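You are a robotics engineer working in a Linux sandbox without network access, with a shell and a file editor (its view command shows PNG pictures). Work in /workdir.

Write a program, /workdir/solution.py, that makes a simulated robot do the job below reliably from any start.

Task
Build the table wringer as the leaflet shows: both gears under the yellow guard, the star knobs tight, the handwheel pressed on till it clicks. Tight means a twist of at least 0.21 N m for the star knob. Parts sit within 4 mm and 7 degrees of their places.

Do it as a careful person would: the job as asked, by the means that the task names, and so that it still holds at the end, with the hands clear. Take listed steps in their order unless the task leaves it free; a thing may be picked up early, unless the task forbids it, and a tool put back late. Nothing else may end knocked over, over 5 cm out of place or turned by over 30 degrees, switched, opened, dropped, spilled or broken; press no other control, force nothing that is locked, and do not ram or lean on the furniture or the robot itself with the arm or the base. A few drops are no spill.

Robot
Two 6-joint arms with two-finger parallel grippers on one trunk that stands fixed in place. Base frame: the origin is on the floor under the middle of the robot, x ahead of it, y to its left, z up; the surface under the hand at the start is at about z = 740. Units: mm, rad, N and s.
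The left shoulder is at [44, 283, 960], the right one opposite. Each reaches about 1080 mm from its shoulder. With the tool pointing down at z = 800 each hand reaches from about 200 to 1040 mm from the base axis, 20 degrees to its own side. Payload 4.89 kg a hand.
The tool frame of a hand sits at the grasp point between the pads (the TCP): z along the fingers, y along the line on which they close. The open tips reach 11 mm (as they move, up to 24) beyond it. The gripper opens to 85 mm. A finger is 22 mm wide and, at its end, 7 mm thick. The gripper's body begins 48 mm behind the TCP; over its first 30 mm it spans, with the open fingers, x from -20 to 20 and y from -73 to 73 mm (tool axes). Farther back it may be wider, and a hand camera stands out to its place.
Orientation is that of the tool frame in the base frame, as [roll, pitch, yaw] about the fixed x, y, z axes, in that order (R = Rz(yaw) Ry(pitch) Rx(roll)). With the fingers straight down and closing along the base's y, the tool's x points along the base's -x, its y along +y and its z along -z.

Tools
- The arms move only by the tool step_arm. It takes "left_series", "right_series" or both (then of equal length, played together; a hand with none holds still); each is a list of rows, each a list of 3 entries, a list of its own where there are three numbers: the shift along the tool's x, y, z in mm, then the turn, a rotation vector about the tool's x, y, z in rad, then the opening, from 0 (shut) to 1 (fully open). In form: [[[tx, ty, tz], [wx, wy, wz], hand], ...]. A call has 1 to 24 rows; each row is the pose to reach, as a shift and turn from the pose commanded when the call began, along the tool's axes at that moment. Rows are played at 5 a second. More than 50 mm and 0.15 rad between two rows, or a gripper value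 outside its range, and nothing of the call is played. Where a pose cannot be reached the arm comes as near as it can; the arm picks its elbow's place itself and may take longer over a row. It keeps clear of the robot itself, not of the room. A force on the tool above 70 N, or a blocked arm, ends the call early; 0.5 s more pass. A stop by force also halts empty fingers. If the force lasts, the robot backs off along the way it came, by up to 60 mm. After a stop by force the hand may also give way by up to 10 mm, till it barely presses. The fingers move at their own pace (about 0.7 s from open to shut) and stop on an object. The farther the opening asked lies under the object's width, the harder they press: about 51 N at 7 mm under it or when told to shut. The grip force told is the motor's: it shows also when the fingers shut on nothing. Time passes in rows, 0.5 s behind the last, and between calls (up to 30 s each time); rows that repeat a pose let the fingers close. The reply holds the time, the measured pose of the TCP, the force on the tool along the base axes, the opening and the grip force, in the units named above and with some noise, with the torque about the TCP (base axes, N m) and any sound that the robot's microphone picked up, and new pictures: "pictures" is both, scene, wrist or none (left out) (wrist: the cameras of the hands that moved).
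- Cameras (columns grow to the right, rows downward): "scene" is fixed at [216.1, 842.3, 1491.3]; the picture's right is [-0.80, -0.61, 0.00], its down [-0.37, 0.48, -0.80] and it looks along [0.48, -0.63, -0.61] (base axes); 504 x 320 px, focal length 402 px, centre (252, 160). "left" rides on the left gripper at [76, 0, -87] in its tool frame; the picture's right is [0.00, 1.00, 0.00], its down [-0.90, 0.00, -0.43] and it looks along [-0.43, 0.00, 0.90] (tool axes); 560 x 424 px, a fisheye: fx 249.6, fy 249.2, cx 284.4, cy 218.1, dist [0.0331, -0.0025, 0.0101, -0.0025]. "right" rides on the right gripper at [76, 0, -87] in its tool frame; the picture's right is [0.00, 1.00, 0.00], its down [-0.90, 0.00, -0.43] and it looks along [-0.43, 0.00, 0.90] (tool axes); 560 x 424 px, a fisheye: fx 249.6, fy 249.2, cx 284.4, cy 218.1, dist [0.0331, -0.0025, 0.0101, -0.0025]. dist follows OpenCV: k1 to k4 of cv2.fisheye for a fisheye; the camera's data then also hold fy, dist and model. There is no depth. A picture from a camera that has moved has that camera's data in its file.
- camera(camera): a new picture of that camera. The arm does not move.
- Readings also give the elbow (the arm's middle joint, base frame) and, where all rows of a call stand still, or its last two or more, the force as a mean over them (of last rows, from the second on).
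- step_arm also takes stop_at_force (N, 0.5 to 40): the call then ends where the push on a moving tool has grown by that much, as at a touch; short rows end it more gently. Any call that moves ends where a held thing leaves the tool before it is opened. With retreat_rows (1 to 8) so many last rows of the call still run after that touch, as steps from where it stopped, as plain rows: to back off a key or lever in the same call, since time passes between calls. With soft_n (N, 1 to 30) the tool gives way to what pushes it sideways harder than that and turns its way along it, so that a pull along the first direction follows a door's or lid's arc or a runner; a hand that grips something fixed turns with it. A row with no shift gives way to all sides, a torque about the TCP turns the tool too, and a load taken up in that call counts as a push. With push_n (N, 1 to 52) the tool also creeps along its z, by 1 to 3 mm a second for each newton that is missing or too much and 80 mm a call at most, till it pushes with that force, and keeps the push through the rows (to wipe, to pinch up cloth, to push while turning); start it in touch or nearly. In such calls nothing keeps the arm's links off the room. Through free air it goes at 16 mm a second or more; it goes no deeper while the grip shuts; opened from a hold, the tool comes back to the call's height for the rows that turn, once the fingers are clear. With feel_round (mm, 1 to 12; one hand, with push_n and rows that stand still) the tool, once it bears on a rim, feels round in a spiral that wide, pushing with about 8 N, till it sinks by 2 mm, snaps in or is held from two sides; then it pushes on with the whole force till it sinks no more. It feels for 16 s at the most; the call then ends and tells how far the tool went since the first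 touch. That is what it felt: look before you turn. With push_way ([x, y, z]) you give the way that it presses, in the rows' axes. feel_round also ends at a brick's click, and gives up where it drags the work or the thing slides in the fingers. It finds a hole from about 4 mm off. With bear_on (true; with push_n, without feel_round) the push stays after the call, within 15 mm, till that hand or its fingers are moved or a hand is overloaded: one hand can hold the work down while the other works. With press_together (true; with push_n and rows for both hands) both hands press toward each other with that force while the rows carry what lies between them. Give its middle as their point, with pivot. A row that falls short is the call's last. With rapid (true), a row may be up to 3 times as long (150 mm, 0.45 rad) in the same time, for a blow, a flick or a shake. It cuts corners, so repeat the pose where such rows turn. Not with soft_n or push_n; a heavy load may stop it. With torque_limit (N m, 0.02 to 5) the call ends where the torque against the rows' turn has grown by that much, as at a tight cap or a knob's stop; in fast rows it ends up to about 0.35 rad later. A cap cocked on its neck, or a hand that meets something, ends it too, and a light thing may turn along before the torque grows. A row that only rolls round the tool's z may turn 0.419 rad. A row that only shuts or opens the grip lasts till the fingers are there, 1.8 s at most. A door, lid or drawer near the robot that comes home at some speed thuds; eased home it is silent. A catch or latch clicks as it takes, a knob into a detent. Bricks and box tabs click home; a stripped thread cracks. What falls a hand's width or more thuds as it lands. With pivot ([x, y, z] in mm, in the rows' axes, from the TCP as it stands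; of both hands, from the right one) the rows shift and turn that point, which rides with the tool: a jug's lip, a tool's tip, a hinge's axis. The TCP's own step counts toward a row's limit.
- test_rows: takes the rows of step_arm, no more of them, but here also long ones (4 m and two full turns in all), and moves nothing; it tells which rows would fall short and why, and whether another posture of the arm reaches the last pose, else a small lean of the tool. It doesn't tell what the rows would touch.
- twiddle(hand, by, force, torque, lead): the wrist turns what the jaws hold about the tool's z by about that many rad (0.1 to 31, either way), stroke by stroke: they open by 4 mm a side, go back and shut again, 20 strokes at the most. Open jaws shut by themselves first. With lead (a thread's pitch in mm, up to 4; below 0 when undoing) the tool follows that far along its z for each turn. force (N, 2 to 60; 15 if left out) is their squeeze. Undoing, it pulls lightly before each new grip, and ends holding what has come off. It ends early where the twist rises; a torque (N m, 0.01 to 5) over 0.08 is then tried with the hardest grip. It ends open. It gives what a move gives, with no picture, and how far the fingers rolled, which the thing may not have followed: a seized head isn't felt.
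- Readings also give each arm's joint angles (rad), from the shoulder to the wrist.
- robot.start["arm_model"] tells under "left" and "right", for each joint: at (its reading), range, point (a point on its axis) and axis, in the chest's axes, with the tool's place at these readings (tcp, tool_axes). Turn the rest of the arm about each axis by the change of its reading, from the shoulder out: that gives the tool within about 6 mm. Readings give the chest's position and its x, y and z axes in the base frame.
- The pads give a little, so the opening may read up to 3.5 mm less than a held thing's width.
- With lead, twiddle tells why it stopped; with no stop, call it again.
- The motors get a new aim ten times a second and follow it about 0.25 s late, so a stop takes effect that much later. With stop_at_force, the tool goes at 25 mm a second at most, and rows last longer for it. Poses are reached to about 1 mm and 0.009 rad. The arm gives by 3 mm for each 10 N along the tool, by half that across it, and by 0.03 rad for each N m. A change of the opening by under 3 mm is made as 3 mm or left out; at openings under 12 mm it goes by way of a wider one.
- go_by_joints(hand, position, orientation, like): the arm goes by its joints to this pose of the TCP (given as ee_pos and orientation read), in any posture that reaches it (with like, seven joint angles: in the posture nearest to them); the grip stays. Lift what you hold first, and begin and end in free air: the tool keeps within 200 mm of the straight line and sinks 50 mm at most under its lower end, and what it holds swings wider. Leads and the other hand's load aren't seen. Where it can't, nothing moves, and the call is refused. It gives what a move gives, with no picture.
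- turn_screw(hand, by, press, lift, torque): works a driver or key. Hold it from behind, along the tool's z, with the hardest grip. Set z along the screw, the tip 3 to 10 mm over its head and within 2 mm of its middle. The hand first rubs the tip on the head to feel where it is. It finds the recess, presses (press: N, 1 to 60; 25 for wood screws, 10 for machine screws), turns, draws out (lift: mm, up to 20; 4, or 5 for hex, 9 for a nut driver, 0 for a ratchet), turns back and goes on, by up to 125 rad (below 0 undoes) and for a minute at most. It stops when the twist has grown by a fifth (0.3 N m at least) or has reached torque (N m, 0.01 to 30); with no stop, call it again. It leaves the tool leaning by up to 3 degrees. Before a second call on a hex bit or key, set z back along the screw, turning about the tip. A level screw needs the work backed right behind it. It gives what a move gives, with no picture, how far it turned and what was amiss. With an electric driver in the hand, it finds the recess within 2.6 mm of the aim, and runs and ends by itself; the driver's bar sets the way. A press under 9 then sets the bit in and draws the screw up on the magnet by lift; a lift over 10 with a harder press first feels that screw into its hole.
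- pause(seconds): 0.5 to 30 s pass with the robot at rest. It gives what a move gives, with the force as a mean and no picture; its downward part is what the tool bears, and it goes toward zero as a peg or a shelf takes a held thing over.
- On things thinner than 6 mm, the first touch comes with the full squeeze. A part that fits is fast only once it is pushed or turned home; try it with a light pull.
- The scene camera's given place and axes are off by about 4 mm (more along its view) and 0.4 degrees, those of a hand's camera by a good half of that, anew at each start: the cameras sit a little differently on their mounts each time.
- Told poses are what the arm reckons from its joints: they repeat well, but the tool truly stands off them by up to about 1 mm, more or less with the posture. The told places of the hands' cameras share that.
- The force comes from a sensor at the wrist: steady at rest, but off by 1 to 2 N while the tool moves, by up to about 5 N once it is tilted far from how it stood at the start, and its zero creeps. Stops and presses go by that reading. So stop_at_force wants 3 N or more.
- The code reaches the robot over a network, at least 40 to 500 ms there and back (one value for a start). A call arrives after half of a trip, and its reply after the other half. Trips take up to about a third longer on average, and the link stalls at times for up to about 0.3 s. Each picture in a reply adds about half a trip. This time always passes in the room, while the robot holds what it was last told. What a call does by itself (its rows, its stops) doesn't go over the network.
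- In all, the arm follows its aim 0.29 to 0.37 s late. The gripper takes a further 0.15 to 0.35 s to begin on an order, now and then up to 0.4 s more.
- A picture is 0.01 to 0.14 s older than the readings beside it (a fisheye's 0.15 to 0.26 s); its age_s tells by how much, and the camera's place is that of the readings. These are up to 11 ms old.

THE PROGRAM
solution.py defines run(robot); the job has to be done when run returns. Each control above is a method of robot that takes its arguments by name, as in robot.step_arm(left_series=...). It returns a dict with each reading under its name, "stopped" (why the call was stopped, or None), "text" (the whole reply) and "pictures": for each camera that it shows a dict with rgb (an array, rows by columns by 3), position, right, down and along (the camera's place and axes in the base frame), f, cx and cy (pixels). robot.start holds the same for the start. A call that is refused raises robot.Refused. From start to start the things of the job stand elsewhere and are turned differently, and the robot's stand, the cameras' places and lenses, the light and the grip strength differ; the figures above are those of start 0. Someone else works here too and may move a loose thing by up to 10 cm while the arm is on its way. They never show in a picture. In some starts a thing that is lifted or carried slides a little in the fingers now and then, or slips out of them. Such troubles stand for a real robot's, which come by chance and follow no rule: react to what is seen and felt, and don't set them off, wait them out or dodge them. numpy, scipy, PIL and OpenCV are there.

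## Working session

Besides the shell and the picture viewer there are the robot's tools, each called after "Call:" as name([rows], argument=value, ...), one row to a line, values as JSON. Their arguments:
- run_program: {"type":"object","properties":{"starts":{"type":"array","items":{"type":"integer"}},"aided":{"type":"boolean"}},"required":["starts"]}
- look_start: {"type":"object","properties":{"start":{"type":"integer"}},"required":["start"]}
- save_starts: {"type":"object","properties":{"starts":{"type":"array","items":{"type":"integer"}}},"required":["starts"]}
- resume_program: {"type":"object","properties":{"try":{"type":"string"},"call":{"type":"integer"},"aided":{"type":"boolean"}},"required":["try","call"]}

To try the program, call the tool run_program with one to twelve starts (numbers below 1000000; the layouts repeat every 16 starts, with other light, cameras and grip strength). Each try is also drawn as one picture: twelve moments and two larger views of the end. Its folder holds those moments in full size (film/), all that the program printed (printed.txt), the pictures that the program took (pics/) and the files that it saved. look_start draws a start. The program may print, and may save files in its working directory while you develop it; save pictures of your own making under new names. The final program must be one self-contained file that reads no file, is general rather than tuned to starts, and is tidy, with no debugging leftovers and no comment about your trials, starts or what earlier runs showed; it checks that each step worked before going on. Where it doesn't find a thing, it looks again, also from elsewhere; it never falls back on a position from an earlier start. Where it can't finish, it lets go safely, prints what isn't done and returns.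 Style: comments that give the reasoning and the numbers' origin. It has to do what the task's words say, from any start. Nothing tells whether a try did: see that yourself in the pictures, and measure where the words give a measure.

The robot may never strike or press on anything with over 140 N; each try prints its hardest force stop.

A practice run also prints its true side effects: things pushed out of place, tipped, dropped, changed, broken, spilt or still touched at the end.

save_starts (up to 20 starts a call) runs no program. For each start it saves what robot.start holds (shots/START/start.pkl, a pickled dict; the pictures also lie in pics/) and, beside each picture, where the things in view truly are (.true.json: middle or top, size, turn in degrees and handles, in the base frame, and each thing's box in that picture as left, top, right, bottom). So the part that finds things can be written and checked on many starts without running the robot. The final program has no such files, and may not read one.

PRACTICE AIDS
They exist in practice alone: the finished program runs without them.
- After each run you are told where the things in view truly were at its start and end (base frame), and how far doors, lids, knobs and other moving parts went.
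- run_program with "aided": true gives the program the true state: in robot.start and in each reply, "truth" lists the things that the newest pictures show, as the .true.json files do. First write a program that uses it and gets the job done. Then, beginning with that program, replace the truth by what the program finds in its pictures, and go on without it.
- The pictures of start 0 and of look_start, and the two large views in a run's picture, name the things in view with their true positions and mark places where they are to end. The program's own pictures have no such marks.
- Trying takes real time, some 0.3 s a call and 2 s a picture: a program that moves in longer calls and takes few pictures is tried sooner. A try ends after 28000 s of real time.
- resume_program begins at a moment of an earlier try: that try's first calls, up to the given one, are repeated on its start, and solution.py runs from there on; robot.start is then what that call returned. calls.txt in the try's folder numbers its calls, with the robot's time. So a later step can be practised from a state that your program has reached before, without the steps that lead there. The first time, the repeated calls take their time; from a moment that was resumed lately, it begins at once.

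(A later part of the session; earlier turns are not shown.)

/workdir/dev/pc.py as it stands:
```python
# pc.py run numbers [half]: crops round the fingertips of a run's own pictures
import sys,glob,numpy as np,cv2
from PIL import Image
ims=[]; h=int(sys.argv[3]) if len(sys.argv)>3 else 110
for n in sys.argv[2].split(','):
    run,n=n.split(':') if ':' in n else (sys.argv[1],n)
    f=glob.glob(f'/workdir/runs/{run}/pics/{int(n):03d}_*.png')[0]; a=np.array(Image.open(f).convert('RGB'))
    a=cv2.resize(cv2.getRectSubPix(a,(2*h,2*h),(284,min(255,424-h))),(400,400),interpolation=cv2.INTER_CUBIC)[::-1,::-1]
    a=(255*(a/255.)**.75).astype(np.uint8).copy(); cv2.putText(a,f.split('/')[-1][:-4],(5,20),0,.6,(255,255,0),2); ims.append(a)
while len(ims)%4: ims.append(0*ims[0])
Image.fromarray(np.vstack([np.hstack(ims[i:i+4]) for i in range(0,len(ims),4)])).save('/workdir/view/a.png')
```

View /workdir/runs/050_start127/film.png

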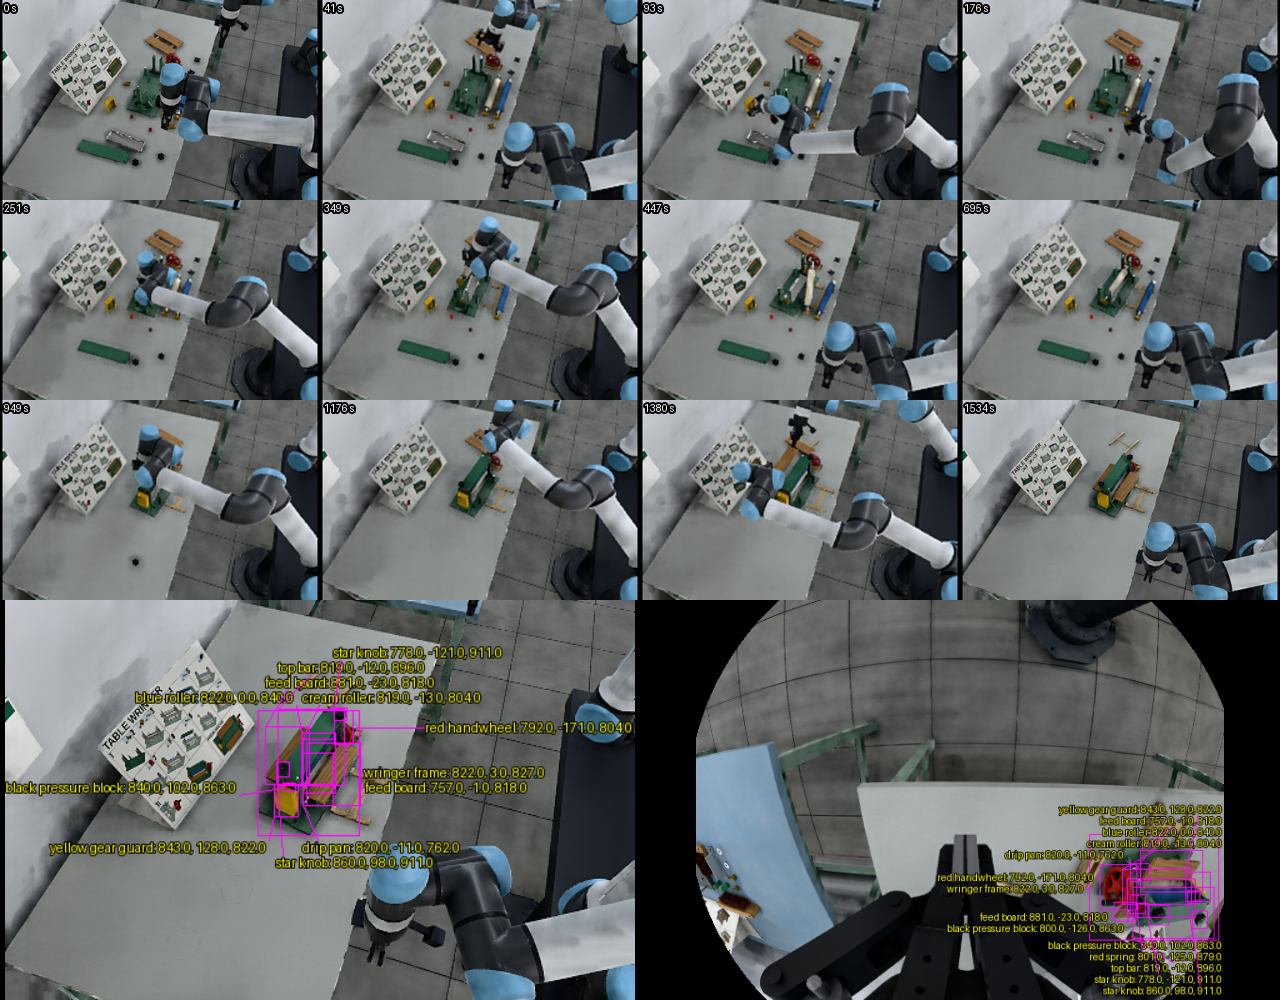

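```bash
cd /workdir/dev; python pc.py 050_start127 130,137,156,172,197,202,217,233 205; awk '$1>=108 && $1<=172{printf "%s:%s:%s ", $1,$2, substr($4,1,1)}' ../runs/050_start127/calls.txt
```

```text
108:266.4:s 109:268.6:s 110:270.1:s 111:273.0:s 112:273.2:c 113:275.1:s 114:276.2:s 115:277.5:s 116:278.8:s 117:280.7:s 118:287.0:s 119:288.6:s 120:294.9:s 121:296.3:s 122:305.3:s 123:306.7:s 124:312.4:s 125:315.3:s 126:316.4:s 127:317.8:s 128:318.0:c 129:319.9:s 130:321.0:s 131:322.4:s 132:323.6:s 133:325.3:s 134:331.3:s 135:332.9:s 136:340.4:s 137:341.8:s 138:346.5:s 139:349.4:s 140:350.5:s 141:351.8:s 142:352.0:c 143:354.1:s 144:355.2:s 145:356.6:s 146:358.1:s 147:359.7:s 148:366.3:s 149:368.0:s 150:375.4:s 151:376.8:s 152:394.3:s 153:397.2:s 154:398.3:s 155:401.0:s 156:402.3:s 157:403.6:s 158:405.1:s 159:406.8:s 160:410.8:s 161:414.3:s 162:414.5:c 163:418.3:s 164:418.5:c 165:421.8:s 166:424.5:s 167:424.7:c 168:427.6:s 169:427.9:c 170:447.1:s 171:452.0:s 172:452.2:c 
```

View /workdir/view/a.png

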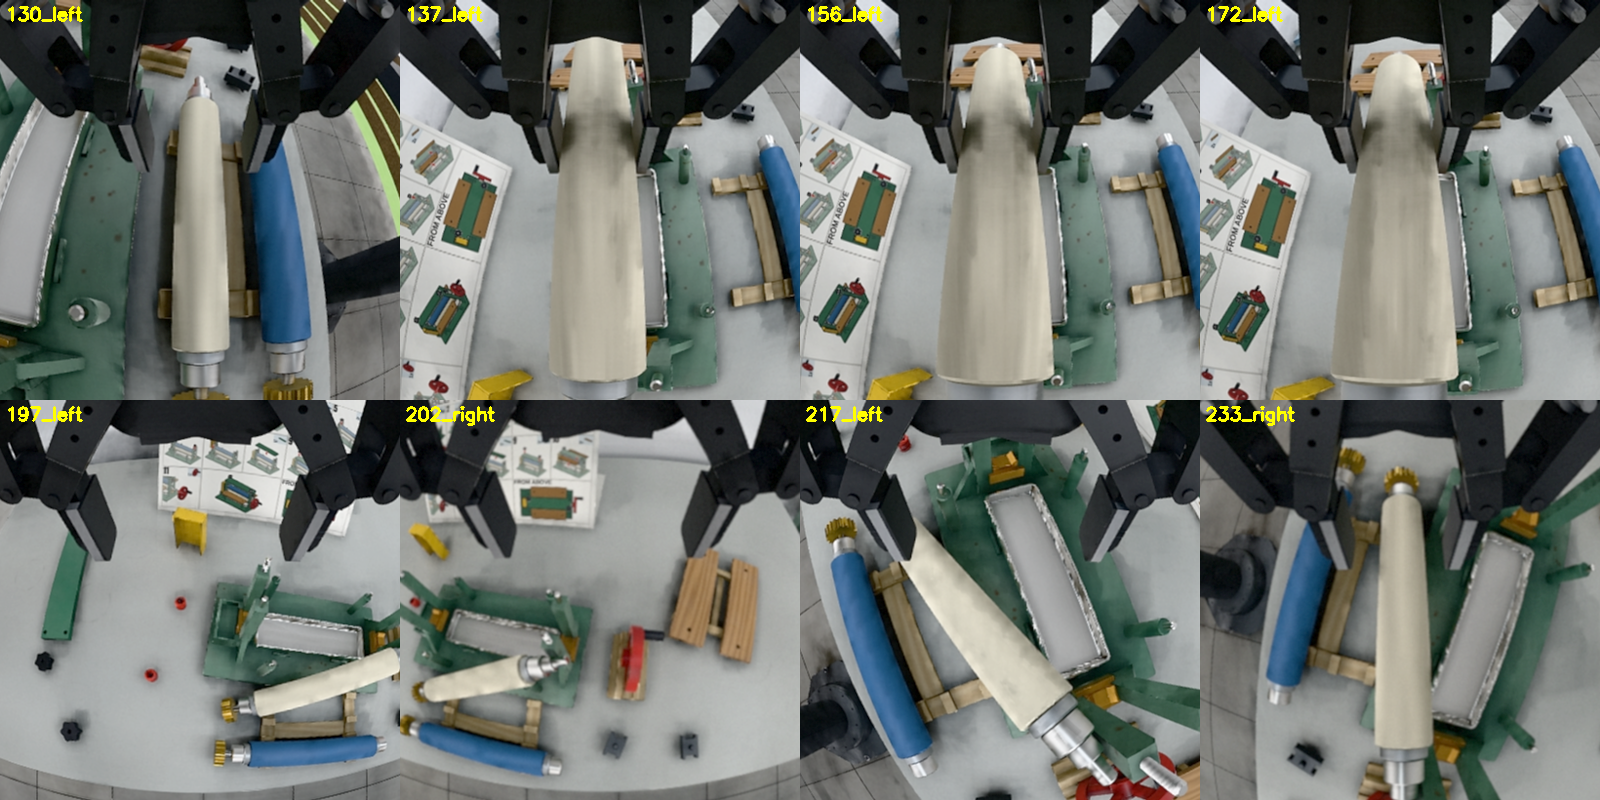

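```bash
cd /workdir; md5sum solution.py dev/final_050.py; wc -l dev/src/*.py; ls; ls runs 2>/dev/null | tail -20
```

```text
519f6c7efd7da0a12eaa4a9d808e6387  solution.py
519f6c7efd7da0a12eaa4a9d808e6387  dev/final_050.py
   110 dev/src/10_base.py
   227 dev/src/20_shapes.py
    43 dev/src/30_hand.py
   229 dev/src/40_view.py
   158 dev/src/50_arm.py
   227 dev/src/60_parts.py
   310 dev/src/65_search.py
   334 dev/src/70_room.py
   252 dev/src/75_bench.py
   164 dev/src/80_handling.py
   622 dev/src/85_build.py
  2676 total
__pycache__
dev
pics
runs
shots
solution.py
start0
view
048_start109
048_start110
048_start111
048_start112
048_start113
048_start114
048_start115
049_start110
050_start116
050_start117
050_start118
050_start119
050_start120
050_start121
050_start122
050_start123
050_start124
050_start125
050_start126
050_start127
```

```bash
cd /workdir/dev/src; cat 85_build.py
```

```text
# ---------------------------------------------------------------- the job

# A part that is lowered into the frame: its seat there, from how high over that it comes, from
# how far in front it comes to that height, and how far it may slide down its slot by itself.
Step = collections.namedtuple("Step", "kind seat rise door drops", defaults=(0, (0,)))
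STEPS = ([Step(BRONZE, shift(s * POST_X, 0, SILL), 148, drops=(0, 3, 20, 35, 50, 66)) for s in BOTH]
         + [Step(PAN, shift(0, 0, BASE_TOP), 90, 120),  # in over the legs, between the posts
            Step(CREAM, shift(0, 0, 65), 135), Step(BLUE, shift(0, 0, 101), 100)]
         + [Step(BLACK, shift(s * POST_X, 0, 109), 75, drops=(0, 3, 5)) for s in BOTH]
         + [Step(SPRING, shift(s * POST_X, 0, 129), 55) for s in BOTH]
         + [Step(GUARD, shift(-141, 0, 38), 105),
            Step(BAR, shift(0, 0, POST_TOP), 40, 70)])  # from in front, since it hides the studs
KNOB_STEPS = [Step(KNOB, shift(s * POST_X, -s * STUD_Y, 162), 30) for s in BOTH]
PAN_PLAY = 13.0  # from an end of the seated pan to the post
WHEEL_SEAT = shift(149.5, 0, 65)  # against its catch; the click takes it 1.5 mm farther
WHEEL_SEATS = np.array([WHEEL_SEAT @ turn(angle * DEG * X) for angle in range(0, 360, 10)])

STROKE = 120 * DEG  # of the hand round a stud
PITCH, THREAD = 1.0, 5.5  # the knob goes down 1 mm a turn, and so far in all
TWIST = 0.36  # N m; 0.21 is asked for, and the wrist's reading is good to about 0.05
OVER_KNOBS, OVER_PINS = 205.0, 110.0  # heights at which the far and the near board are carried


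def pinches(end, far):
    """Poses, in a board's frame, of a hand whose shut fingertips press on one end; and prices.

    A hand that grips a board has no room beside the rollers.  Leaning outward, these pass the
    posts.  They reach farther leaning back toward the robot, and farther still swung round
    toward it, but then only the near corner of the tips touches.
    """
    poses, prices = [], []
    turns = [(0, 0), (7, 0), (12, 0), (17, 0)] + [(0, 10), (7, 10), (0, 20), (7, 20)] * far
    for out, (back, swing) in itertools.product(np.array([62, 56, 50, 42, 35]) * DEG, np.array(turns) * DEG):
        along = np.array([-end * np.sin(out), 0, -np.cos(out)])
        pose = shift(-along * tip_reach(0) - 7 * np.array([-end * np.cos(out), 0, np.sin(out)]))
        pose[:3, :3] = np.c_[-Y, np.cross(along, -Y), along]
        lean = about(-11 * Y * (swing > 0), turn(-end * swing * Z) @ turn(back * X))
        poses.append(shift(end * 96.5, 8 if far else -8, 4.5) @ lean @ pose)
        prices.append(abs(out - 50 * DEG) + 2 * back + swing + 0.5 * (swing > 0))
    return np.array(poses), np.array(prices)


def poke(point, end):
    """Poses of a hand whose shut fingertips press along the frame's x on a point at one end."""
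    tip = shift(-10, 0, -tip_reach(0))  # leaning, it is their upper edge that touches
    return np.array([shift(point) @ turn((1 - end) * np.pi / 2 * Z) @ turn(roll * DEG * X)
                     @ turn((180 + 58) * DEG * Y) @ tip for roll in (0, -20, 20, -40, 40)])


def square(frame):
    """A frame's pose, or that turned half round: with +x to the robot's right and +y away from it."""
    return frame if frame[1, 0] < 0 else frame @ turn(np.pi * Z)


class Builder(Hands):
    """The steps of the leaflet."""

    # ---- the frame

    def awkwardness(self, frames):
        """For poses of the frame, how hard the steps at the edge of the arms' reach would be."""
        bare, total = Thing(FRAME.shape, np.eye(4)), 0
        needs = [(step.kind, step.seat @ step.kind.copies, step.rise)
                 for step in STEPS + KNOB_STEPS if step.kind in (PAN, BLUE, GUARD, BAR, KNOB)]
        for kind, seats, rise in needs + [(WHEEL, WHEEL_SEATS, 0)]:
            lying, least = np.vstack([part.pose @ kind.copies for part in self.loose(kind)]), 9
            for grip, arm in itertools.product(kind.holds, self.arms):
                tools = seats @ grip.pose
                tools = tools[bare.gaps(carry_balls(tools, hand_balls(round(grip.opening)))).min(1) > 1]
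                if grip.fits and len(tools):
                    taking = min(3, effort(arm, lying[None] @ grip.pose).min())  # 3 for a stopover
                    leaving = effort(arm, frames[None, :, None] @ shift(rise * Z) @ tools).min(1)
                    least = np.minimum(least, grip.cost + taking + leaving)
            total = total + least
        seat = inv(self.frame.pose) @ square(self.frame.pose) @ shift(0, LEG_Y, LEG_TOP)
        way = seat @ way_through((OVER_KNOBS - LEG_TOP) * Z)
        built = [bare] + [Thing(step.kind.shape, step.seat) for step in STEPS + KNOB_STEPS]
        for arm in self.arms:  # the far board, with 10 mm to spare
            holds, prices = pinches(arm.sense, True)
            prices += [nearness(np.array([thing.gaps(carry_balls(way @ hold, hand_balls(0))) for thing in built]))
                       for hold in holds]
            tools = frames[None, :, None] @ way[-1] @ shift(10 * Y) @ holds
            total += (effort(arm, tools) + prices).min(1, initial=9)
        return total

    def station(self, stuck):
        """Where the frame is best built up, and the loose parts, none of the stuck, in the way of that."""
        now = self.frame.pose
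        straight = yaw_of(now) - yaw_of(square(now)) - np.pi / 2
        poses = np.array([now] + [on_table(x, y, yaw) for x in np.arange(760, 960, 10)
                                  for y in np.arange(-150, 200, 25) for yaw in (straight, yaw_of(now))])
        costs = self.awkwardness(poses) + norm(poses[:, :3, 3] - now[:3, 3]) / 300
        costs[1:] += 1  # for the trouble of moving it at all
        others, best = self.besides(self.frame), (np.inf, now, [])
        gaps_now = np.array([self.frame.gaps(thing.balls).min() for thing in others])
        movable = np.array([thing in self.loose() and not thing.kind.rest and thing not in stuck for thing in others])
        rollers, grip = self.loose(CREAM) + self.loose(BLUE), CREAM.holds[0]
        at_rollers = carry_balls(np.array([roller.pose @ grip.pose for roller in rollers]),
                                 hand_balls(round(grip.opening)))  # room for the hand that takes them
        for i in np.argsort(costs):
            if costs[i] >= best[0]:
                break
            swept = [Thing(FRAME.shape, pose) for pose in between(now, poses[i], 30)]
            gaps = np.array([min(frame.gaps(thing.balls).min() for frame in swept) for thing in others])
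            met = gaps < np.minimum(gaps_now - 1, np.where(movable, 15, 5))
            cost = costs[i] + met.sum() + min(3, nearness(swept[-1].gaps(at_rollers)))
            if np.all(movable[met]) and cost < best[0]:
                best = cost, poses[i] if i else now, list(itertools.compress(others, met))
        return best[1:]

    def post_grip(self, arm, frames):
        """The tool's best pose, in the frame, for holding the post on an arm's side while it moves."""
        upright, options = inv(self.frame.pose) @ square(self.frame.pose), []
        # By the near cheek of the post's slot; leaning so far, the palm stays in front of it.
        for grip in grips(X, (arm.sense * POST_X, -15, 110), POST_WIDTH, 0, (40, 50, 60)):
            tool = upright @ grip.pose
            tools = np.vstack([frames @ tool, frames[[0, -1]] @ tool @ shift(-60 * Z)])
            if effort(arm, tools) < np.inf:
                gaps = self.gaps(arm, arm.joints(tools), POST_WIDTH + 20, [self.frame], alone=True)
                options.append((grip.cost + effort(arm, tools) + nearness(gaps), tool))
        cost, tool = min(options, key=lambda option: option[0], default=(np.inf, None))
        if cost == np.inf:
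            raise Trouble("the hands cannot get at the frame's posts")
        return tool

    def make_way(self):
        """Chooses a place for the frame and moves the parts that lie in its way there."""
        stuck = []
        goal, in_the_way = self.station(stuck)
        while in_the_way:
            part = max(in_the_way, key=lambda part: norm(part.shape.size))  # room is scarce
            swept = [Thing(FRAME.shape, pose) for pose in between(self.frame.pose, goal, 30)]
            move = self.move_aside(part, swept)
            if move:
                self.shuffle(move)
                in_the_way.remove(part)
            else:
                stuck.append(part)
                goal, in_the_way = self.station(stuck)
        return goal

    def drag_frame(self, goal):
        """Slides the bare frame by its two posts."""
        frames = np.vstack([[self.frame.pose], between(self.frame.pose, goal, 30)])
        holds, wide = [self.post_grip(arm, frames) for arm in self.arms], POST_WIDTH + 20
        for arm in self.arms:
            if norm(arm.pose[:3, 3] - self.frame.middle) > 250:
                self.park(arm)
        for arm, hold in zip(self.arms, holds):
            arm.asked = wide
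            self.travel(arm, self.frame.pose @ hold @ shift(-60 * Z))
        self.sight_frame([arm.look() for arm in self.arms])
        start = on_table(*self.frame.pose[:2, 3], yaw_of(self.frame.pose))
        try:
            if not self.both([between(arm.pose, start @ hold, count=4) for arm, hold in zip(self.arms, holds)],
                             wide, stop_at_force=12):
                raise Trouble("the fingers met something at the frame's posts")
            self.both([[arm.pose] for arm in self.arms], 0)
            if not all(arm.holds() for arm in self.arms):
                raise Trouble("the fingers missed the frame's posts")
            lead = shift(4 * unit(goal[:3, 3] - start[:3, 3]))  # arms and pads give that much
            self.both([between(start, lead @ goal, 10, 0.03) @ hold for hold in holds], 0)
            reached = np.mean([arm.pose @ inv(hold) for arm, hold in zip(self.arms, holds)], 0)
            self.place_frame(on_table(*reached[:2, 3], yaw_of(reached)))
        finally:
            self.both([[arm.pose] for arm in self.arms], wide)
            self.both([between(arm.pose, arm.pose @ shift(-60 * Z), count=3) for arm in self.arms], wide)
        self.sight_frame([arm.look() for arm in self.arms])

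    def bring_frame(self):
        """Brings the frame to where all its seats are within reach."""
        goal = self.make_way()
        for leeway in 6, 6, 15:
            if norm(self.frame.pose[:2, 3] - goal[:2, 3]) < leeway:
                return
            self.drag_frame(goal)
        raise Trouble("the frame does not slide along")

    # ---- parts that go in from above

    def bring_over(self, arm, place, offset):
        """Carries a part to an offset from its place in the frame, and measures both there."""
        self.travel(arm, shift(offset) @ self.frame.pose @ place @ inv(arm.in_hand))
        view = arm.look()
        self.sight_load(arm, view)
        self.sight_frame([view])

    def thread_roller(self, arm, tool):
        """Gets a roller's collars between the posts; gives the tool's pose at the seat, corrected.

        They have less play than the arm has error.  One that lands on a post would tip the roller
        in the fingers, at 0.8 N m; so it goes only 5 mm too far, and the torque tells which end bears.
        """
        along, across = self.frame.pose[:3, :2].T
        rise = TABLE + POST_TOP - (tool @ arm.in_hand)[2, 3]
        for _ in range(8):
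            arm.line(shift((rise + 9) * Z) @ tool)
            zero = arm.moment
            arm.line(shift(rise * Z) @ tool, 5)
            torque = (arm.moment - zero) @ across
            if abs(torque) < 0.3:
                break
            tool = shift(0.7 * np.sign(torque) * along) @ tool
        return tool

    def slide_in(self, arm, place, offset, slack):
        """Moves a part from an offset straight to its place; says whether it got within the slack."""
        goal, way = self.frame.pose @ place, -offset / norm(offset)
        tool = goal @ inv(arm.in_hand)

        def to_go():
            return (goal[:3, 3] - arm.load.pose[:3, 3]) @ way

        arm.line(shift(offset) @ tool)
        arm.line(shift(offset + 6 * way) @ tool)  # after a short move the tool stands truest
        if arm.load.kind in (CREAM, BLUE):
            tool = self.thread_roller(arm, tool)
        arm.line(shift(1.5 * way) @ tool, 10, stop_at_force=10)
        for _ in range(4):  # it bears on a rim or rubs: feel for the way in, then go on straight
            before = to_go()
            if before < slack:
                break
            arm.push(way, 10, 2, feel_round=4)
            if to_go() > before - 1.5:
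                break
            if to_go() > slack:
                arm.line(shift((to_go() + 1.5) * way) @ arm.pose, 10, stop_at_force=10)
        if to_go() < slack and norm(np.cross(goal[:3, 3] - arm.load.pose[:3, 3], way)) < 5:
            return True
        arm.line(shift(-way * (norm(offset) - to_go())) @ arm.pose, 10)
        return False

    def gauge_pan(self, arm, place):
        """The pan's ends mirror too much to be seen well, so a touch on a post tells where they are."""
        over, along = self.frame.pose @ place, self.frame.pose[:3, 0]
        tool = over @ inv(arm.in_hand)
        arm.line(tool)
        arm.line(shift(5 * along) @ tool)
        if arm.line(shift(21 * along) @ tool, 0.8, stop_at_force=3):
            arm.line(tool)
            raise Trouble("the drip pan did not meet the post")
        error = PAN_PLAY - (arm.pose - tool)[:3, 3] @ along
        arm.in_hand = inv(tool) @ shift(error * along) @ over

    def enter(self, arm, place, offset, door=0 * Z, slack=2.5):
        """Brings a held part to its place in the frame, measuring anew whenever it does not go in."""
        for _ in range(3):
            self.bring_over(arm, place, offset + door)
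            if arm.load.kind is PAN:
                self.gauge_pan(arm, shift(offset) @ place)
            if self.slide_in(arm, place, offset, slack):
                return
            arm.line(shift(door) @ arm.pose)
        raise Trouble(f"the {arm.load.kind.name} does not go in")

    def sits(self, part, views):
        """Whether pictures show a part where it should be, rather than jammed higher up or gone."""
        fits = [fit(part.shape, shift(up * Z) @ part.pose, views, [1.5, 1.5, 2, 0.02, 0.02, 0.02],
                    (5, 3, 2, 1.5), self.besides(part)) for up in (0, 7, 14)]
        pose, found = fits[0]
        return (found > max(ABSENT, fits[1][1] - 0.1, fits[2][1] - 0.1)
                and norm(carry(pose, part.shape.middle) - part.middle) < 4)

    def check_seat(self, part, seat, views):
        """Sees that a part which was let go sits on its seat, and counts it as built in."""
        part.pose = self.frame.pose @ seat
        if not self.sits(part, views):
            views = self.look_closer(part.middle + part.shape.size * Z / 2)
            self.sight_frame(views)
            part.pose = self.frame.pose @ seat
            if not self.sits(part, views):
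< truncated lines 274-317 >
...g.seat is not None and norm(thing.pose[:3, 3] - seat[:3, 3]) < 10), None)
        strokes = [about(seat[:3, 3], turn(-angle * Z)) for angle in np.linspace(0, STROKE, 5)]
        way = np.vstack([way_through(step.rise * Z), strokes])
        if knob:
            move = self.choose([knob], seat @ KNOB.copies, 0, way, KNOB.fitting)
            if not move:
                raise Trouble("no hand gets at the star knob")
            arm, tool = move.arm, shift(3 * Z) @ move.goal @ move.tool
            arm.asked = move.grip.opening
            self.travel(arm, arm.behind(tool))
            arm.line(tool, stop_at_force=10)
        else:
            move = self.fetch(KNOB, seat @ KNOB.copies, 0, way)
            arm, knob = move.arm, move.part
            place = inv(self.frame.pose) @ move.goal
            self.enter(arm, shift(THREAD * Z) @ place, (step.rise - THREAD) * Z)
            arm.push(-Z, 6)  # so that the thread takes
            arm.load, knob.seat, knob.hints = None, place, []
        try:
            self.tighten(arm, knob.pose[:3, 3])
        finally:
            self.let_go(arm)
            self.place_frame(self.frame.pose)

    def tighten(self, arm, axis):
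        """Screws a knob down by strokes round its stud; unlike the wrist's roll, they allow a leaning hand."""
        first = aim = arm.pose
        turned, running = 0.0, []

        def tool(angle):
            sunk = min(THREAD, turned * PITCH / (2 * np.pi))
            return shift(-sunk * Z) @ about(axis, turn(-angle * Z)) @ first

        def torque():
            return arm.moment[2] + np.cross((arm.pose[:3, 3] - axis) / 1000, arm.force)[2]

        def stroke(opening, angles):
            """Gripping, the hand is held off its aim; so the rows count from that, unless it was stopped."""
            nonlocal aim
            arm.asked, poses = opening, [tool(angle) for angle in angles]
            aim = poses[-1] if arm.play(poses, origin=aim, rapid=True) else arm.pose

        def swing_back():
            angle = yaw_of(first @ inv(aim))
            stroke(KNOB_WIDTH + 10, np.linspace(angle, 0, 7))

        for _ in range(32):  # 18 strokes bring it down
            stroke(KNOB_WIDTH - 2, [*np.linspace(0, STROKE, 7), STROKE])  # so light a grip slips before harm is done
            turned += STROKE
            running.append(torque())
            swing_back()
            if running[-1] > np.median(running) + 0.13 or len(running) > 21:
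                stroke(KNOB_WIDTH + 10, [0] * 3)
                zero = torque()
                stroke(0, [0])
                for angle in np.arange(1, 17) * 0.025:
                    stroke(0, [angle] * 3)
                    if torque() - zero >= TWIST:
                        return
                swing_back()
        raise Trouble("the star knob does not get tight")

    # ---- the feed boards

    def pinch_for(self, arm, spots, seat, far):
        """For poses of a board, the best way for an arm to pinch it there and at its seat, and the cost."""
        def cost(pose, hold, height):
            tools = np.vstack([way_through(height * Z), way_through(20 * (arm.sense * pose[:3, 0] + Z))]) @ pose @ hold
            if effort(arm, tools) == np.inf:
                return np.inf
            return effort(arm, tools) + nearness(self.gaps(arm, arm.joints(tools), 0, self.loose(BOARD), alone=True))

        holds, prices = pinches(arm.sense, far)
        prices += [cost(seat, hold, (OVER_KNOBS if far else OVER_PINS) - LEG_TOP) for hold in holds]
        costs = np.array([[price + cost(spot, hold, 60) if price < np.inf else price
                           for hold, price in zip(holds, prices)] for spot in spots])
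        return holds[costs.argmin(1)], costs.min(1)

    def lay_on_rest(self, seat, far):
        """Brings a board to the rollers' rest, now empty, where both hands get at its ends."""
        rest = square(self.rest.pose)
        for board in self.loose(BOARD):  # an earlier try may have left one there
            x, y, z = carry(inv(rest), board.pose[:3, 3])
            if (abs(x) < 30 and abs(y) < 45 and abs(z - RIB_TOP) < 3 and board.pose[2, 2] > 0.998
                    and all(self.pinch_for(arm, [square(board.pose)], seat, far)[1] < np.inf for arm in self.arms)):
                return board
        # A board lies firmly on two neighbouring ribs of each rail; these pairs are 32.5 mm apart.
        spots = np.array([rest @ shift(0, (a + b) / 2, RIB_TOP) @ turn(np.arctan2(b - a, 138) * Z) @ shift(along * X)
                          for a, b in itertools.product((-32.5, 0, 32.5), repeat=2) for along in (-22, 0, 22)])
        prices = (norm(spots[:, :3, 3] - rest[:3, 3]) / 100
                  + sum(self.pinch_for(arm, spots, seat, far)[1] for arm in self.arms))
        move = self.fetch(BOARD, (spots[:, None] @ BOARD.copies).reshape(-1, 4, 4), np.repeat(prices, 2), UP)
        self.set_down(move.arm, move.goal)
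        return move.part

    def fit_board(self, far):
        seat = square(self.frame.pose) @ shift(0, LEG_Y if far else -LEG_Y, LEG_TOP)
        if self.fell_into_place(BOARD, inv(self.frame.pose) @ seat @ BOARD.copies):
            return
        board = self.lay_on_rest(seat, far)
        board.pose = square(board.pose)
        board.hints = [board.pose, seat]
        holds = [self.pinch_for(arm, [board.pose], seat, far)[0][0] for arm in self.arms]
        seat, height = inv(self.frame.pose) @ seat, OVER_KNOBS if far else OVER_PINS
        for arm, hold in sorted(zip(self.arms, holds), key=lambda pair: pair[0].pose[2, 3]):
            arm.asked = 0
            self.travel(arm, board.pose @ shift(arm.sense * 20, 0, 20) @ hold)
        board.pose, found = fit(board.shape, board.pose, [arm.look() for arm in self.arms],
                                [3, 3, 1, 0.002, 0.002, 0.03], (8, 6, 4, 3, 2, 1.5), self.besides(board))
        if found < LIKELY:
            raise Trouble("the feed board is not where it was put")
        pair = Pair(self, board, holds)
        try:
            pair.close()
            pair.carry(self.frame.pose @ seat @ shift(0, 2 if far else -2, 32), height)
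            pair.thread(seat)
        except Trouble:
            pair.put_back(height)
            raise
        finally:
            pair.open()
        self.check_seat(board, seat, [arm.look() for arm in self.arms])
        for arm in self.arms:
            self.park(arm)

    # ---- the handwheel

    def hang_wheel(self):
        """Slides the wheel onto its shaft; turned by 50 degrees or so, the hand clears the post."""
        out = self.frame.pose[:3, 0]
        if self.fell_into_place(WHEEL, WHEEL_SEATS):
            return
        move = self.fetch(WHEEL, self.frame.pose @ WHEEL_SEATS, 0, way_through(45 * out))
        place = inv(self.frame.pose) @ move.goal
        move.part.hints.append(move.goal)
        for arm in self.arms:
            arm.clicks = 0
        self.enter(move.arm, place, 28 * out, 17 * out, slack=4)
        self.let_go(move.arm)
        self.check_seat(move.part, place, [move.arm.look()])

    def touch(self, arm, point, end):
        """Brings an arm's shut fingertips, along the frame's x, against a point at one end of it."""
        out = end * self.frame.pose[:3, 0]
        tools = shift(12 * out) @ self.frame.pose @ poke(point, end)
        _, tool = self.access(arm, None, Grip(np.eye(4)), tools, 0, way_through(30 * out))
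        if tool is None:
            raise Trouble("the hands cannot get at both ends of the frame")
        arm.asked = 0
        self.travel(arm, shift(30 * out) @ tool)
        arm.line(tool)
        if arm.line(shift(-18 * out) @ tool, 4, stop_at_force=5):
            arm.line(shift(30 * out) @ tool)
            raise Trouble("the fingertips did not meet the wringer")

    def press_wheel(self):
        """One hand backs the frame, which would slide at about 40 N; the other presses on the hub."""
        out = self.frame.pose[:3, 0]
        backing, pressing = self.arms if out[1] < 0 else self.arms[::-1]
        if any(arm.clicks for arm in self.arms):
            return
        self.park(backing)
        self.touch(pressing, carry(WHEEL_SEAT, 6.7 * X), 1)
        try:
            self.touch(backing, (-157.5, 0, 32), -1)
            for force in (16, 23, 30, 37, 44, 51):
                pressing.push(-out, force)
                if pressing.clicks:
                    return
            raise Trouble("the handwheel does not click")
        finally:
            for arm, end in (pressing, 1), (backing, -1):
                arm.line(shift(40 * end * out) @ arm.pose)

    # ---- all of it

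    def attempt(self, job):
        """Does one step.  After a mishap it frees the hands, looks over the table and tries again."""
        self.tried.clear()
        for number in range(14):  # a fallen part may need several grips, and can slip from each
            try:
                if number:
                    self.free_hands()
                    if self.area:
                        self.recheck()
                job()
                return True
            except Exception as trouble:  # a refused call too; whatever it was, the hands are freed next
                print("Trouble:", trouble)
        return False

    def jobs(self):
        return ([("finding the parts", self.survey), ("placing the frame", self.bring_frame)]
                + [(step.kind.name, functools.partial(self.insert, step)) for step in STEPS]
                + [(step.kind.name, functools.partial(self.fit_knob, step)) for step in KNOB_STEPS]
                + [("far feed board", functools.partial(self.fit_board, True)),
                   ("near feed board", functools.partial(self.fit_board, False)),
                   ("handwheel", self.hang_wheel), ("pressing the handwheel on", self.press_wheel)])


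class Pair:
    """Both hands, with a board between their shut fingertips."""

    def __init__(self, bench, board, holds):
        self.bench, self.arms, self.board = bench, bench.arms, board
        self.start, self.holds = board.pose, holds
        self.in_hands = [inv(hold) for hold in holds]
        self.holes = [arm.sense * LEG_X * X for arm in self.arms]

    def points(self):
        """Where the board's two holes are, each by the reckoning of the arm next to it."""
        return np.array([carry(arm.pose @ in_hand, hole)
                         for arm, in_hand, hole in zip(self.arms, self.in_hands, self.holes)])

    def pressing(self):
        left, right = self.points()
        return norm(right - left) > 2 * LEG_X - 10 and all(
            arm.sense * arm.force @ unit(right - left) > 3 for arm in self.arms)

    def press(self, ways):
        self.bench.both(ways, 0, press_together=True, push_n=18)

    def close(self):
        self.bench.both([between(arm.pose, self.start @ shift(arm.sense * 6 * X) @ hold, count=3)
                         for arm, hold in zip(self.arms, self.holds)], 0)
        for _ in range(2):  # a call closes the hands by some 7 mm each
            self.press([[arm.pose] * 2 for arm in self.arms])
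        if not self.pressing():
            raise Trouble("the hands did not meet the feed board")
        excess = norm(np.subtract(*self.points())) - 2 * LEG_X  # by so much the fingertips' model is off
        self.in_hands = [in_hand @ shift(-arm.sense * excess / 2 * X) for arm, in_hand in zip(self.arms, self.in_hands)]

    def move(self, targets, step=12.0):
        """Takes the two holes to two points, with the hands moving as one body."""
        now = self.points()
        start = shift(now.mean(0))
        end = shift(targets.mean(0)) @ turn(np.cross(unit(now[1] - now[0]), unit(targets[1] - targets[0])))
        lengthwise = abs((targets - now).mean(0) @ unit(now[1] - now[0]))  # slowly, or the squeeze falters
        count = max(len(between(start, end, step, 0.04)), round(lengthwise / 3.5))
        if count > 19:  # too long for one call
            self.move((now + targets) / 2, step)
            self.move(targets, step)
            return
        way = np.array([start @ untwist(twist(inv(start) @ end) * share)  # eased, or one hand runs ahead
                        for share in np.sin(np.arange(1, count + 1) / count * np.pi / 2) ** 2])
        self.press([np.vstack([way, [end]]) @ inv(start) @ arm.pose for arm in self.arms])
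        self.board.pose = self.arms[0].pose @ self.in_hands[0]
        if not self.pressing():
            raise Trouble("the feed board fell from between the hands")

    def carry(self, goal, height):
        """Up to a height over the table, across, and down to a pose."""
        targets = carry(goal, np.array(self.holes))
        for points in self.points(), targets:
            self.move(np.c_[points[:, :2], [TABLE + height] * 2])
            self.sight()
        self.move(targets)

    def sight(self):
        """Measures, for each hand, how the board lies before it; gives the pictures."""
        views, others = [arm.look() for arm in self.arms], self.bench.besides(self.board)
        for i, (arm, view) in enumerate(zip(self.arms, views)):
            guess = arm.pose @ self.in_hands[i]
            pose, found = fit(self.board.shape, guess, [view], [1.5, 1.5, 1.5, 0.05, 0.02, 0.02],
                              (6, 4, 3, 2, 1.5), others, axes=guess @ shift(arm.sense * 90, 0, 4))
            if found >= PRESENT:
                self.in_hands[i], self.board.pose = inv(arm.pose) @ pose, pose
        return views

    def thread(self, seat):
        """Lowers the board over the pins of its two legs."""
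        for nudge in (0, 0), (0, 1.5), (0, -1.5), (1.5, 0), (-1.5, 0):
            pins = []
            for view, hole in zip(self.sight(), self.holes):
                self.bench.sight_frame([view])
                pins.append(carry(self.bench.frame.pose @ seat, hole + [*nudge, 0]))
            pins = np.array(pins)
            self.move(pins + 16 * Z)
            self.move(pins + 14 * Z)  # the pins stand 11 mm high
            before = [arm.force[2] for arm in self.arms]
            self.move(pins + 7 * Z, 3)
            if all(arm.force[2] - zero < 4 for arm, zero in zip(self.arms, before)):
                self.move(pins - Z, 3)
                return
            self.move(pins + 32 * Z)
        raise Trouble("the feed board does not go over its pins")

    def put_back(self, height):
        if self.pressing():
            self.carry(self.start, height)
        self.board.pose = self.start

    def open(self):
        left, right = self.points()
        self.bench.both([between(arm.pose, shift(18 * (arm.sense * unit(right - left) + Z)) @ arm.pose, count=3)
                         for arm in self.arms], 0)


def run(robot):
    builder = Builder(robot)
    jobs = builder.jobs()
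    while jobs and builder.attempt(jobs[0][1]):
        print("Done:", jobs.pop(0)[0])
    builder.attempt(builder.free_hands)
    if jobs:
        print("Not done:", ", ".join(name for name, _ in jobs))
```

```bash
cd /workdir/dev/src; sed -n 270,320p 85_build.py; cat 80_handling.py
```

```text
            views = self.look_closer(part.middle + part.shape.size * Z / 2)
            self.sight_frame(views)
            part.pose = self.frame.pose @ seat
            if not self.sits(part, views):
                part.hints = [part.pose]
                raise Trouble(f"the {part.kind.name} does not sit on its seat")
        part.seat, part.hints = seat, []

    def fell_into_place(self, kind, seats):
        """Whether a part that slipped has landed on one of some seats; if so it counts as built in."""
        for part, seat in itertools.product(self.loose(kind), seats):
            off = twist(inv(self.frame.pose @ seat) @ part.pose)
            if norm(off[:3]) < 3 and norm(off[3:] * (1 - kind.spins)) < 5 * DEG:
                part.seat = seat
                return True
        return False

    def insert(self, step):
        if self.fell_into_place(step.kind, step.seat @ step.kind.copies):
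            return
        drops = np.repeat(step.drops, len(step.kind.copies))
        goals = np.array([shift(drop * Z) @ self.frame.pose @ step.seat @ copy
                          for drop in step.drops for copy in step.kind.copies])
        door = -step.door * square(self.frame.pose)[:3, 1]
        ways = np.repeat(way_through(step.rise * Z, step.rise * Z + door)[:, None], len(goals), 1)
        ways[..., 2, 3] = np.maximum(0, ways[..., 2, 3] - drops)
        move = self.fetch(step.kind, goals, drops / 40, ways)
        place = inv(self.frame.pose) @ move.goal
        drop = carry(place - step.seat, step.kind.shape.middle)[2]
        seat = shift(-drop * Z) @ place
        move.part.hints.append(self.frame.pose @ seat)
        self.enter(move.arm, place, (step.rise - drop) * Z, door)
        along = self.frame.pose[:3, 0]
        if step.kind is BLACK:  # at the inner end of its play it would sit askew on the roller's collar
            move.arm.line(shift(2 * step.seat[0, 3] / POST_X * along) @ move.arm.pose, 1)
        if step.kind is CREAM:  # likewise a collar may stand on a block's edge; a nudge each way lets it down
            move.arm.play([shift(5 * np.sin(angle) * along - Z) @ move.arm.pose
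                           for angle in np.linspace(0, 2 * np.pi, 17)])
        self.let_go(move.arm)
        self.check_seat(move.part, seat, [move.arm.look()])

    # ---- the star knobs

    def fit_knob(self, step):
        """Sets a knob on its stud and screws it down; a further try goes on with the screwing."""
        seat = self.frame.pose @ step.seat
        knob = next((thing for thing in self.things if getattr(thing, "kind", None) is KNOB
                     and thing.seat is not None and norm(thing.pose[:3, 3] - seat[:3, 3]) < 10), None)
        strokes = [about(seat[:3, 3], turn(-angle * Z)) for angle in np.linspace(0, STROKE, 5)]
        way = np.vstack([way_through(step.rise * Z), strokes])
        if knob:


# ---------------------------------------------------------------- taking and leaving parts

class Hands(Bench):
    """Takes parts up and puts them down."""

    def take(self, move):
        """Grips a part and lifts it."""
        arm, part = move.arm, move.part
        part.hints = [part.pose]  # till it is safely put down again
        self.park(self.other(arm))
        self.grasp(move, [arm], [3, 3, 0.3, 0.001, 0.001, 0.05])
        part.taken_from = part.pose
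        if not arm.line(shift(self.lift(part) * Z) @ arm.pose):
            raise Trouble(f"the {part.kind.name} did not come up with the hand")

    def hand_over(self, move):
        """Passes a part from hand to hand, which can also turn it over."""
        self.take(move)
        self.travel(move.arm, move.goal @ inv(move.arm.in_hand))
        self.grasp(move.onward, self.arms, [2, 2, 2, 0.03, 0.03, 0.03])
        self.let_go(move.arm)
        self.park(move.arm)

    def grasp(self, move, looking, doubt):
        """Grips a part after a last look at it."""
        arm, part, grip = move.arm, move.part, move.grip
        self.tried[arm, grip] += 0.5
        arm.asked = min(FULL_OPENING, grip.opening)
        self.travel(arm, arm.behind(part.pose @ move.tool))
        pose, found = fit(part.shape, part.pose, [arm.look() for arm in looking], doubt,
                          (8, 6, 4, 3, 2, 1.5), self.besides(part))
        if found < PRESENT or norm(pose[:3, 3] - part.pose[:3, 3]) > 8:
            raise Trouble(f"the {part.kind.name} is not where it was")
        part.pose, tool = pose, pose @ move.tool
        arm.line(tool @ shift(-25 * Z))
        arm.line(tool, stop_at_force=10)
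        if norm(arm.pose[:3, 3] - tool[:3, 3]) > 4:
            arm.line(arm.behind(tool))
            raise Trouble(f"the fingers met something at the {part.kind.name}")
        arm.grip(grip.width - 8)  # that far under the width they press with their whole force
        if not arm.holds() or abs(arm.opening - grip.width) > 5:
            arm.grip(grip.opening)
            arm.line(arm.behind(tool))
            raise Trouble(f"the fingers missed the {part.kind.name}")
        # The pads centre and align the part; only the tool's error along them stays.
        error = twist(inv(tool) @ arm.pose) * [1, 0, 1, 0, 1, 0]
        arm.load = part
        arm.in_hand = inv(grip.pose @ untwist(error)) @ part.kind.swing(grip) @ grip.pose @ inv(move.tool)

    def let_go(self, arm):
        arm.load = None
        arm.grip(arm.opening + PLAY + 1)
        arm.line(arm.behind(arm.pose))

    def set_down(self, arm, goal):
        """Puts what an arm holds on the table or on a stand."""
        part = arm.load
        self.travel(arm, shift(LIFT * Z) @ goal @ inv(arm.in_hand))
        self.sight_load(arm, arm.look())
        self.lower(arm, goal)
        if abs(part.pose[2, 3] - goal[2, 3]) > 6:
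            arm.line(shift(LIFT * Z) @ arm.pose)
            raise Trouble(f"the {part.kind.name} met something as it was put down")
        self.let_go(arm)
        part.pose, part.hints = shift(*(part.pose - goal)[:2, 3], 0) @ goal, []

    def shuffle(self, move):
        """Moves a part on the table.  One that was turned over may have toppled, so it is looked at."""
        turned_over = move.part.pose[2, :3] @ move.goal[2, :3] < 0.98
        self.take(move)
        self.set_down(move.arm, move.goal)
        if turned_over or any(move.grip.skew[:2]):
            move.part.hints = [move.part.pose]
            self.seek(move.part, [])

    def push(self, move):
        """Pushes a part along with shut fingertips, and looks where it has ended up."""
        arm, part, tool = move.arm, move.part, move.part.pose @ move.tool
        way = (move.goal - part.pose)[:3, 3]
        part.hints = [move.goal, part.pose]
        self.park(self.other(arm))
        arm.asked = 0
        self.travel(arm, arm.behind(tool))
        if arm.line(tool, stop_at_force=10):
            arm.line(shift(way + 6 * unit(way)) @ tool, stop_at_force=15)
            arm.line(shift(-6 * unit(way)) @ arm.pose)
        arm.line(arm.behind(arm.pose))
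        part.pose = move.goal
        self.seek(part, [])

    def lower(self, arm, goal):
        tool = goal @ inv(arm.in_hand)
        arm.line(shift(12 * Z) @ tool)
        arm.line(shift(-4 * Z) @ tool, 5, stop_at_force=5)

    def preparations(self, parts, goals, prices, way):
        """Moves (or None) after which some grip may take a part to a goal; the most direct first."""
        kind, stands = parts[0].kind, parts[0].kind.stands
        if stands:
            moves = [self.stopover(part, stands[0], goals, prices, way, kind.fitting) for part in parts]
            yield min(filter(None, moves), key=lambda move: move.cost, default=None)
        for part in parts:
            if part.shape.size.max() > 80:  # large enough for two hands
                yield self.meeting(part, goals, prices, way)
            if stands and part.pose[2, :3] @ stands[0][2, :3] < 0.95:  # a grip turns it by a quarter at most
                spots, spot_prices = self.free_spots(part, stands[0])
                for lie in stands[1:]:
                    yield self.stopover(part, lie, spots[::7], spot_prices[::7], UP, kind.holds)
        for part in parts:
            for thing in sorted(self.loose(), key=lambda thing: thing.gaps(part.balls).min()):
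                if thing.gaps(part.balls).min() < 40 and not thing.kind.rest:  # the part itself comes first
                    yield self.move_aside(thing, [other.widened(60) for other in self.besides(thing)
                                                  if other.gaps(thing.balls).min() < 40])
            if not kind.long:
                yield self.move_aside(part, [self.frame.widened(60)], rough=True)
            yield self.push_out(part)

    def fetch(self, kind, goals, prices, way):
        """Takes a loose part in a grip that suits one of the goals, by way of the table if need be."""
        parts = [part for part in self.loose(kind) if not part.hints] or self.loose(kind)
        for _ in range(5):
            move = self.choose(parts, goals, prices, way, kind.fitting)
            if move:
                self.take(move)
                return move
            move = next(filter(None, self.preparations(parts, goals, prices, way)), None)
            if not move:
                break
            if move.onward:
                self.hand_over(move)
                return move.onward
            (self.shuffle if move.grip else self.push)(move)
        for part in parts:  # perhaps it does not lie as it seemed to
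            part.hints = [part.pose]
        raise Trouble(f"no grip brings a {kind.name} to its place")

    def put_away(self, arm):
        """Sets down a held part: where it was taken from or laid out, else where there is room."""
        part = arm.load
        spots, prices = self.free_spots(part, part.kind.lies[0])
        _, goal = self.access(arm, part, Grip(inv(arm.in_hand), arm.opening),
                              np.vstack([[part.taken_from, part.laid_out], spots]), np.r_[0, 1, 2 + prices], UP)
        over = None if goal is None else shift(LIFT * Z) @ goal @ inv(arm.in_hand)
        if over is not None and self.route(arm, over) is not None:
            self.travel(arm, over)
            self.lower(arm, goal)
        else:  # down onto whatever is under it
            arm.line(shift((TABLE - 4 - part.shape.underside(part.pose)) * Z) @ arm.pose, 10, stop_at_force=5)

    def free_hands(self):
        """Puts away whatever is still held, and gets both arms out of the way."""
        for arm in sorted(self.arms, key=lambda arm: arm.load is None):
            part = arm.load
            if part and arm.holds():
                self.put_away(arm)
                part.hints.insert(0, part.pose)
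            elif part:  # it fell from about here
                part.hints.insert(0, shift((TABLE - part.shape.underside(part.pose)) * Z) @ part.pose)
            if part:
                self.let_go(arm)
                part.pose = part.hints[0]
            self.park(arm)
```

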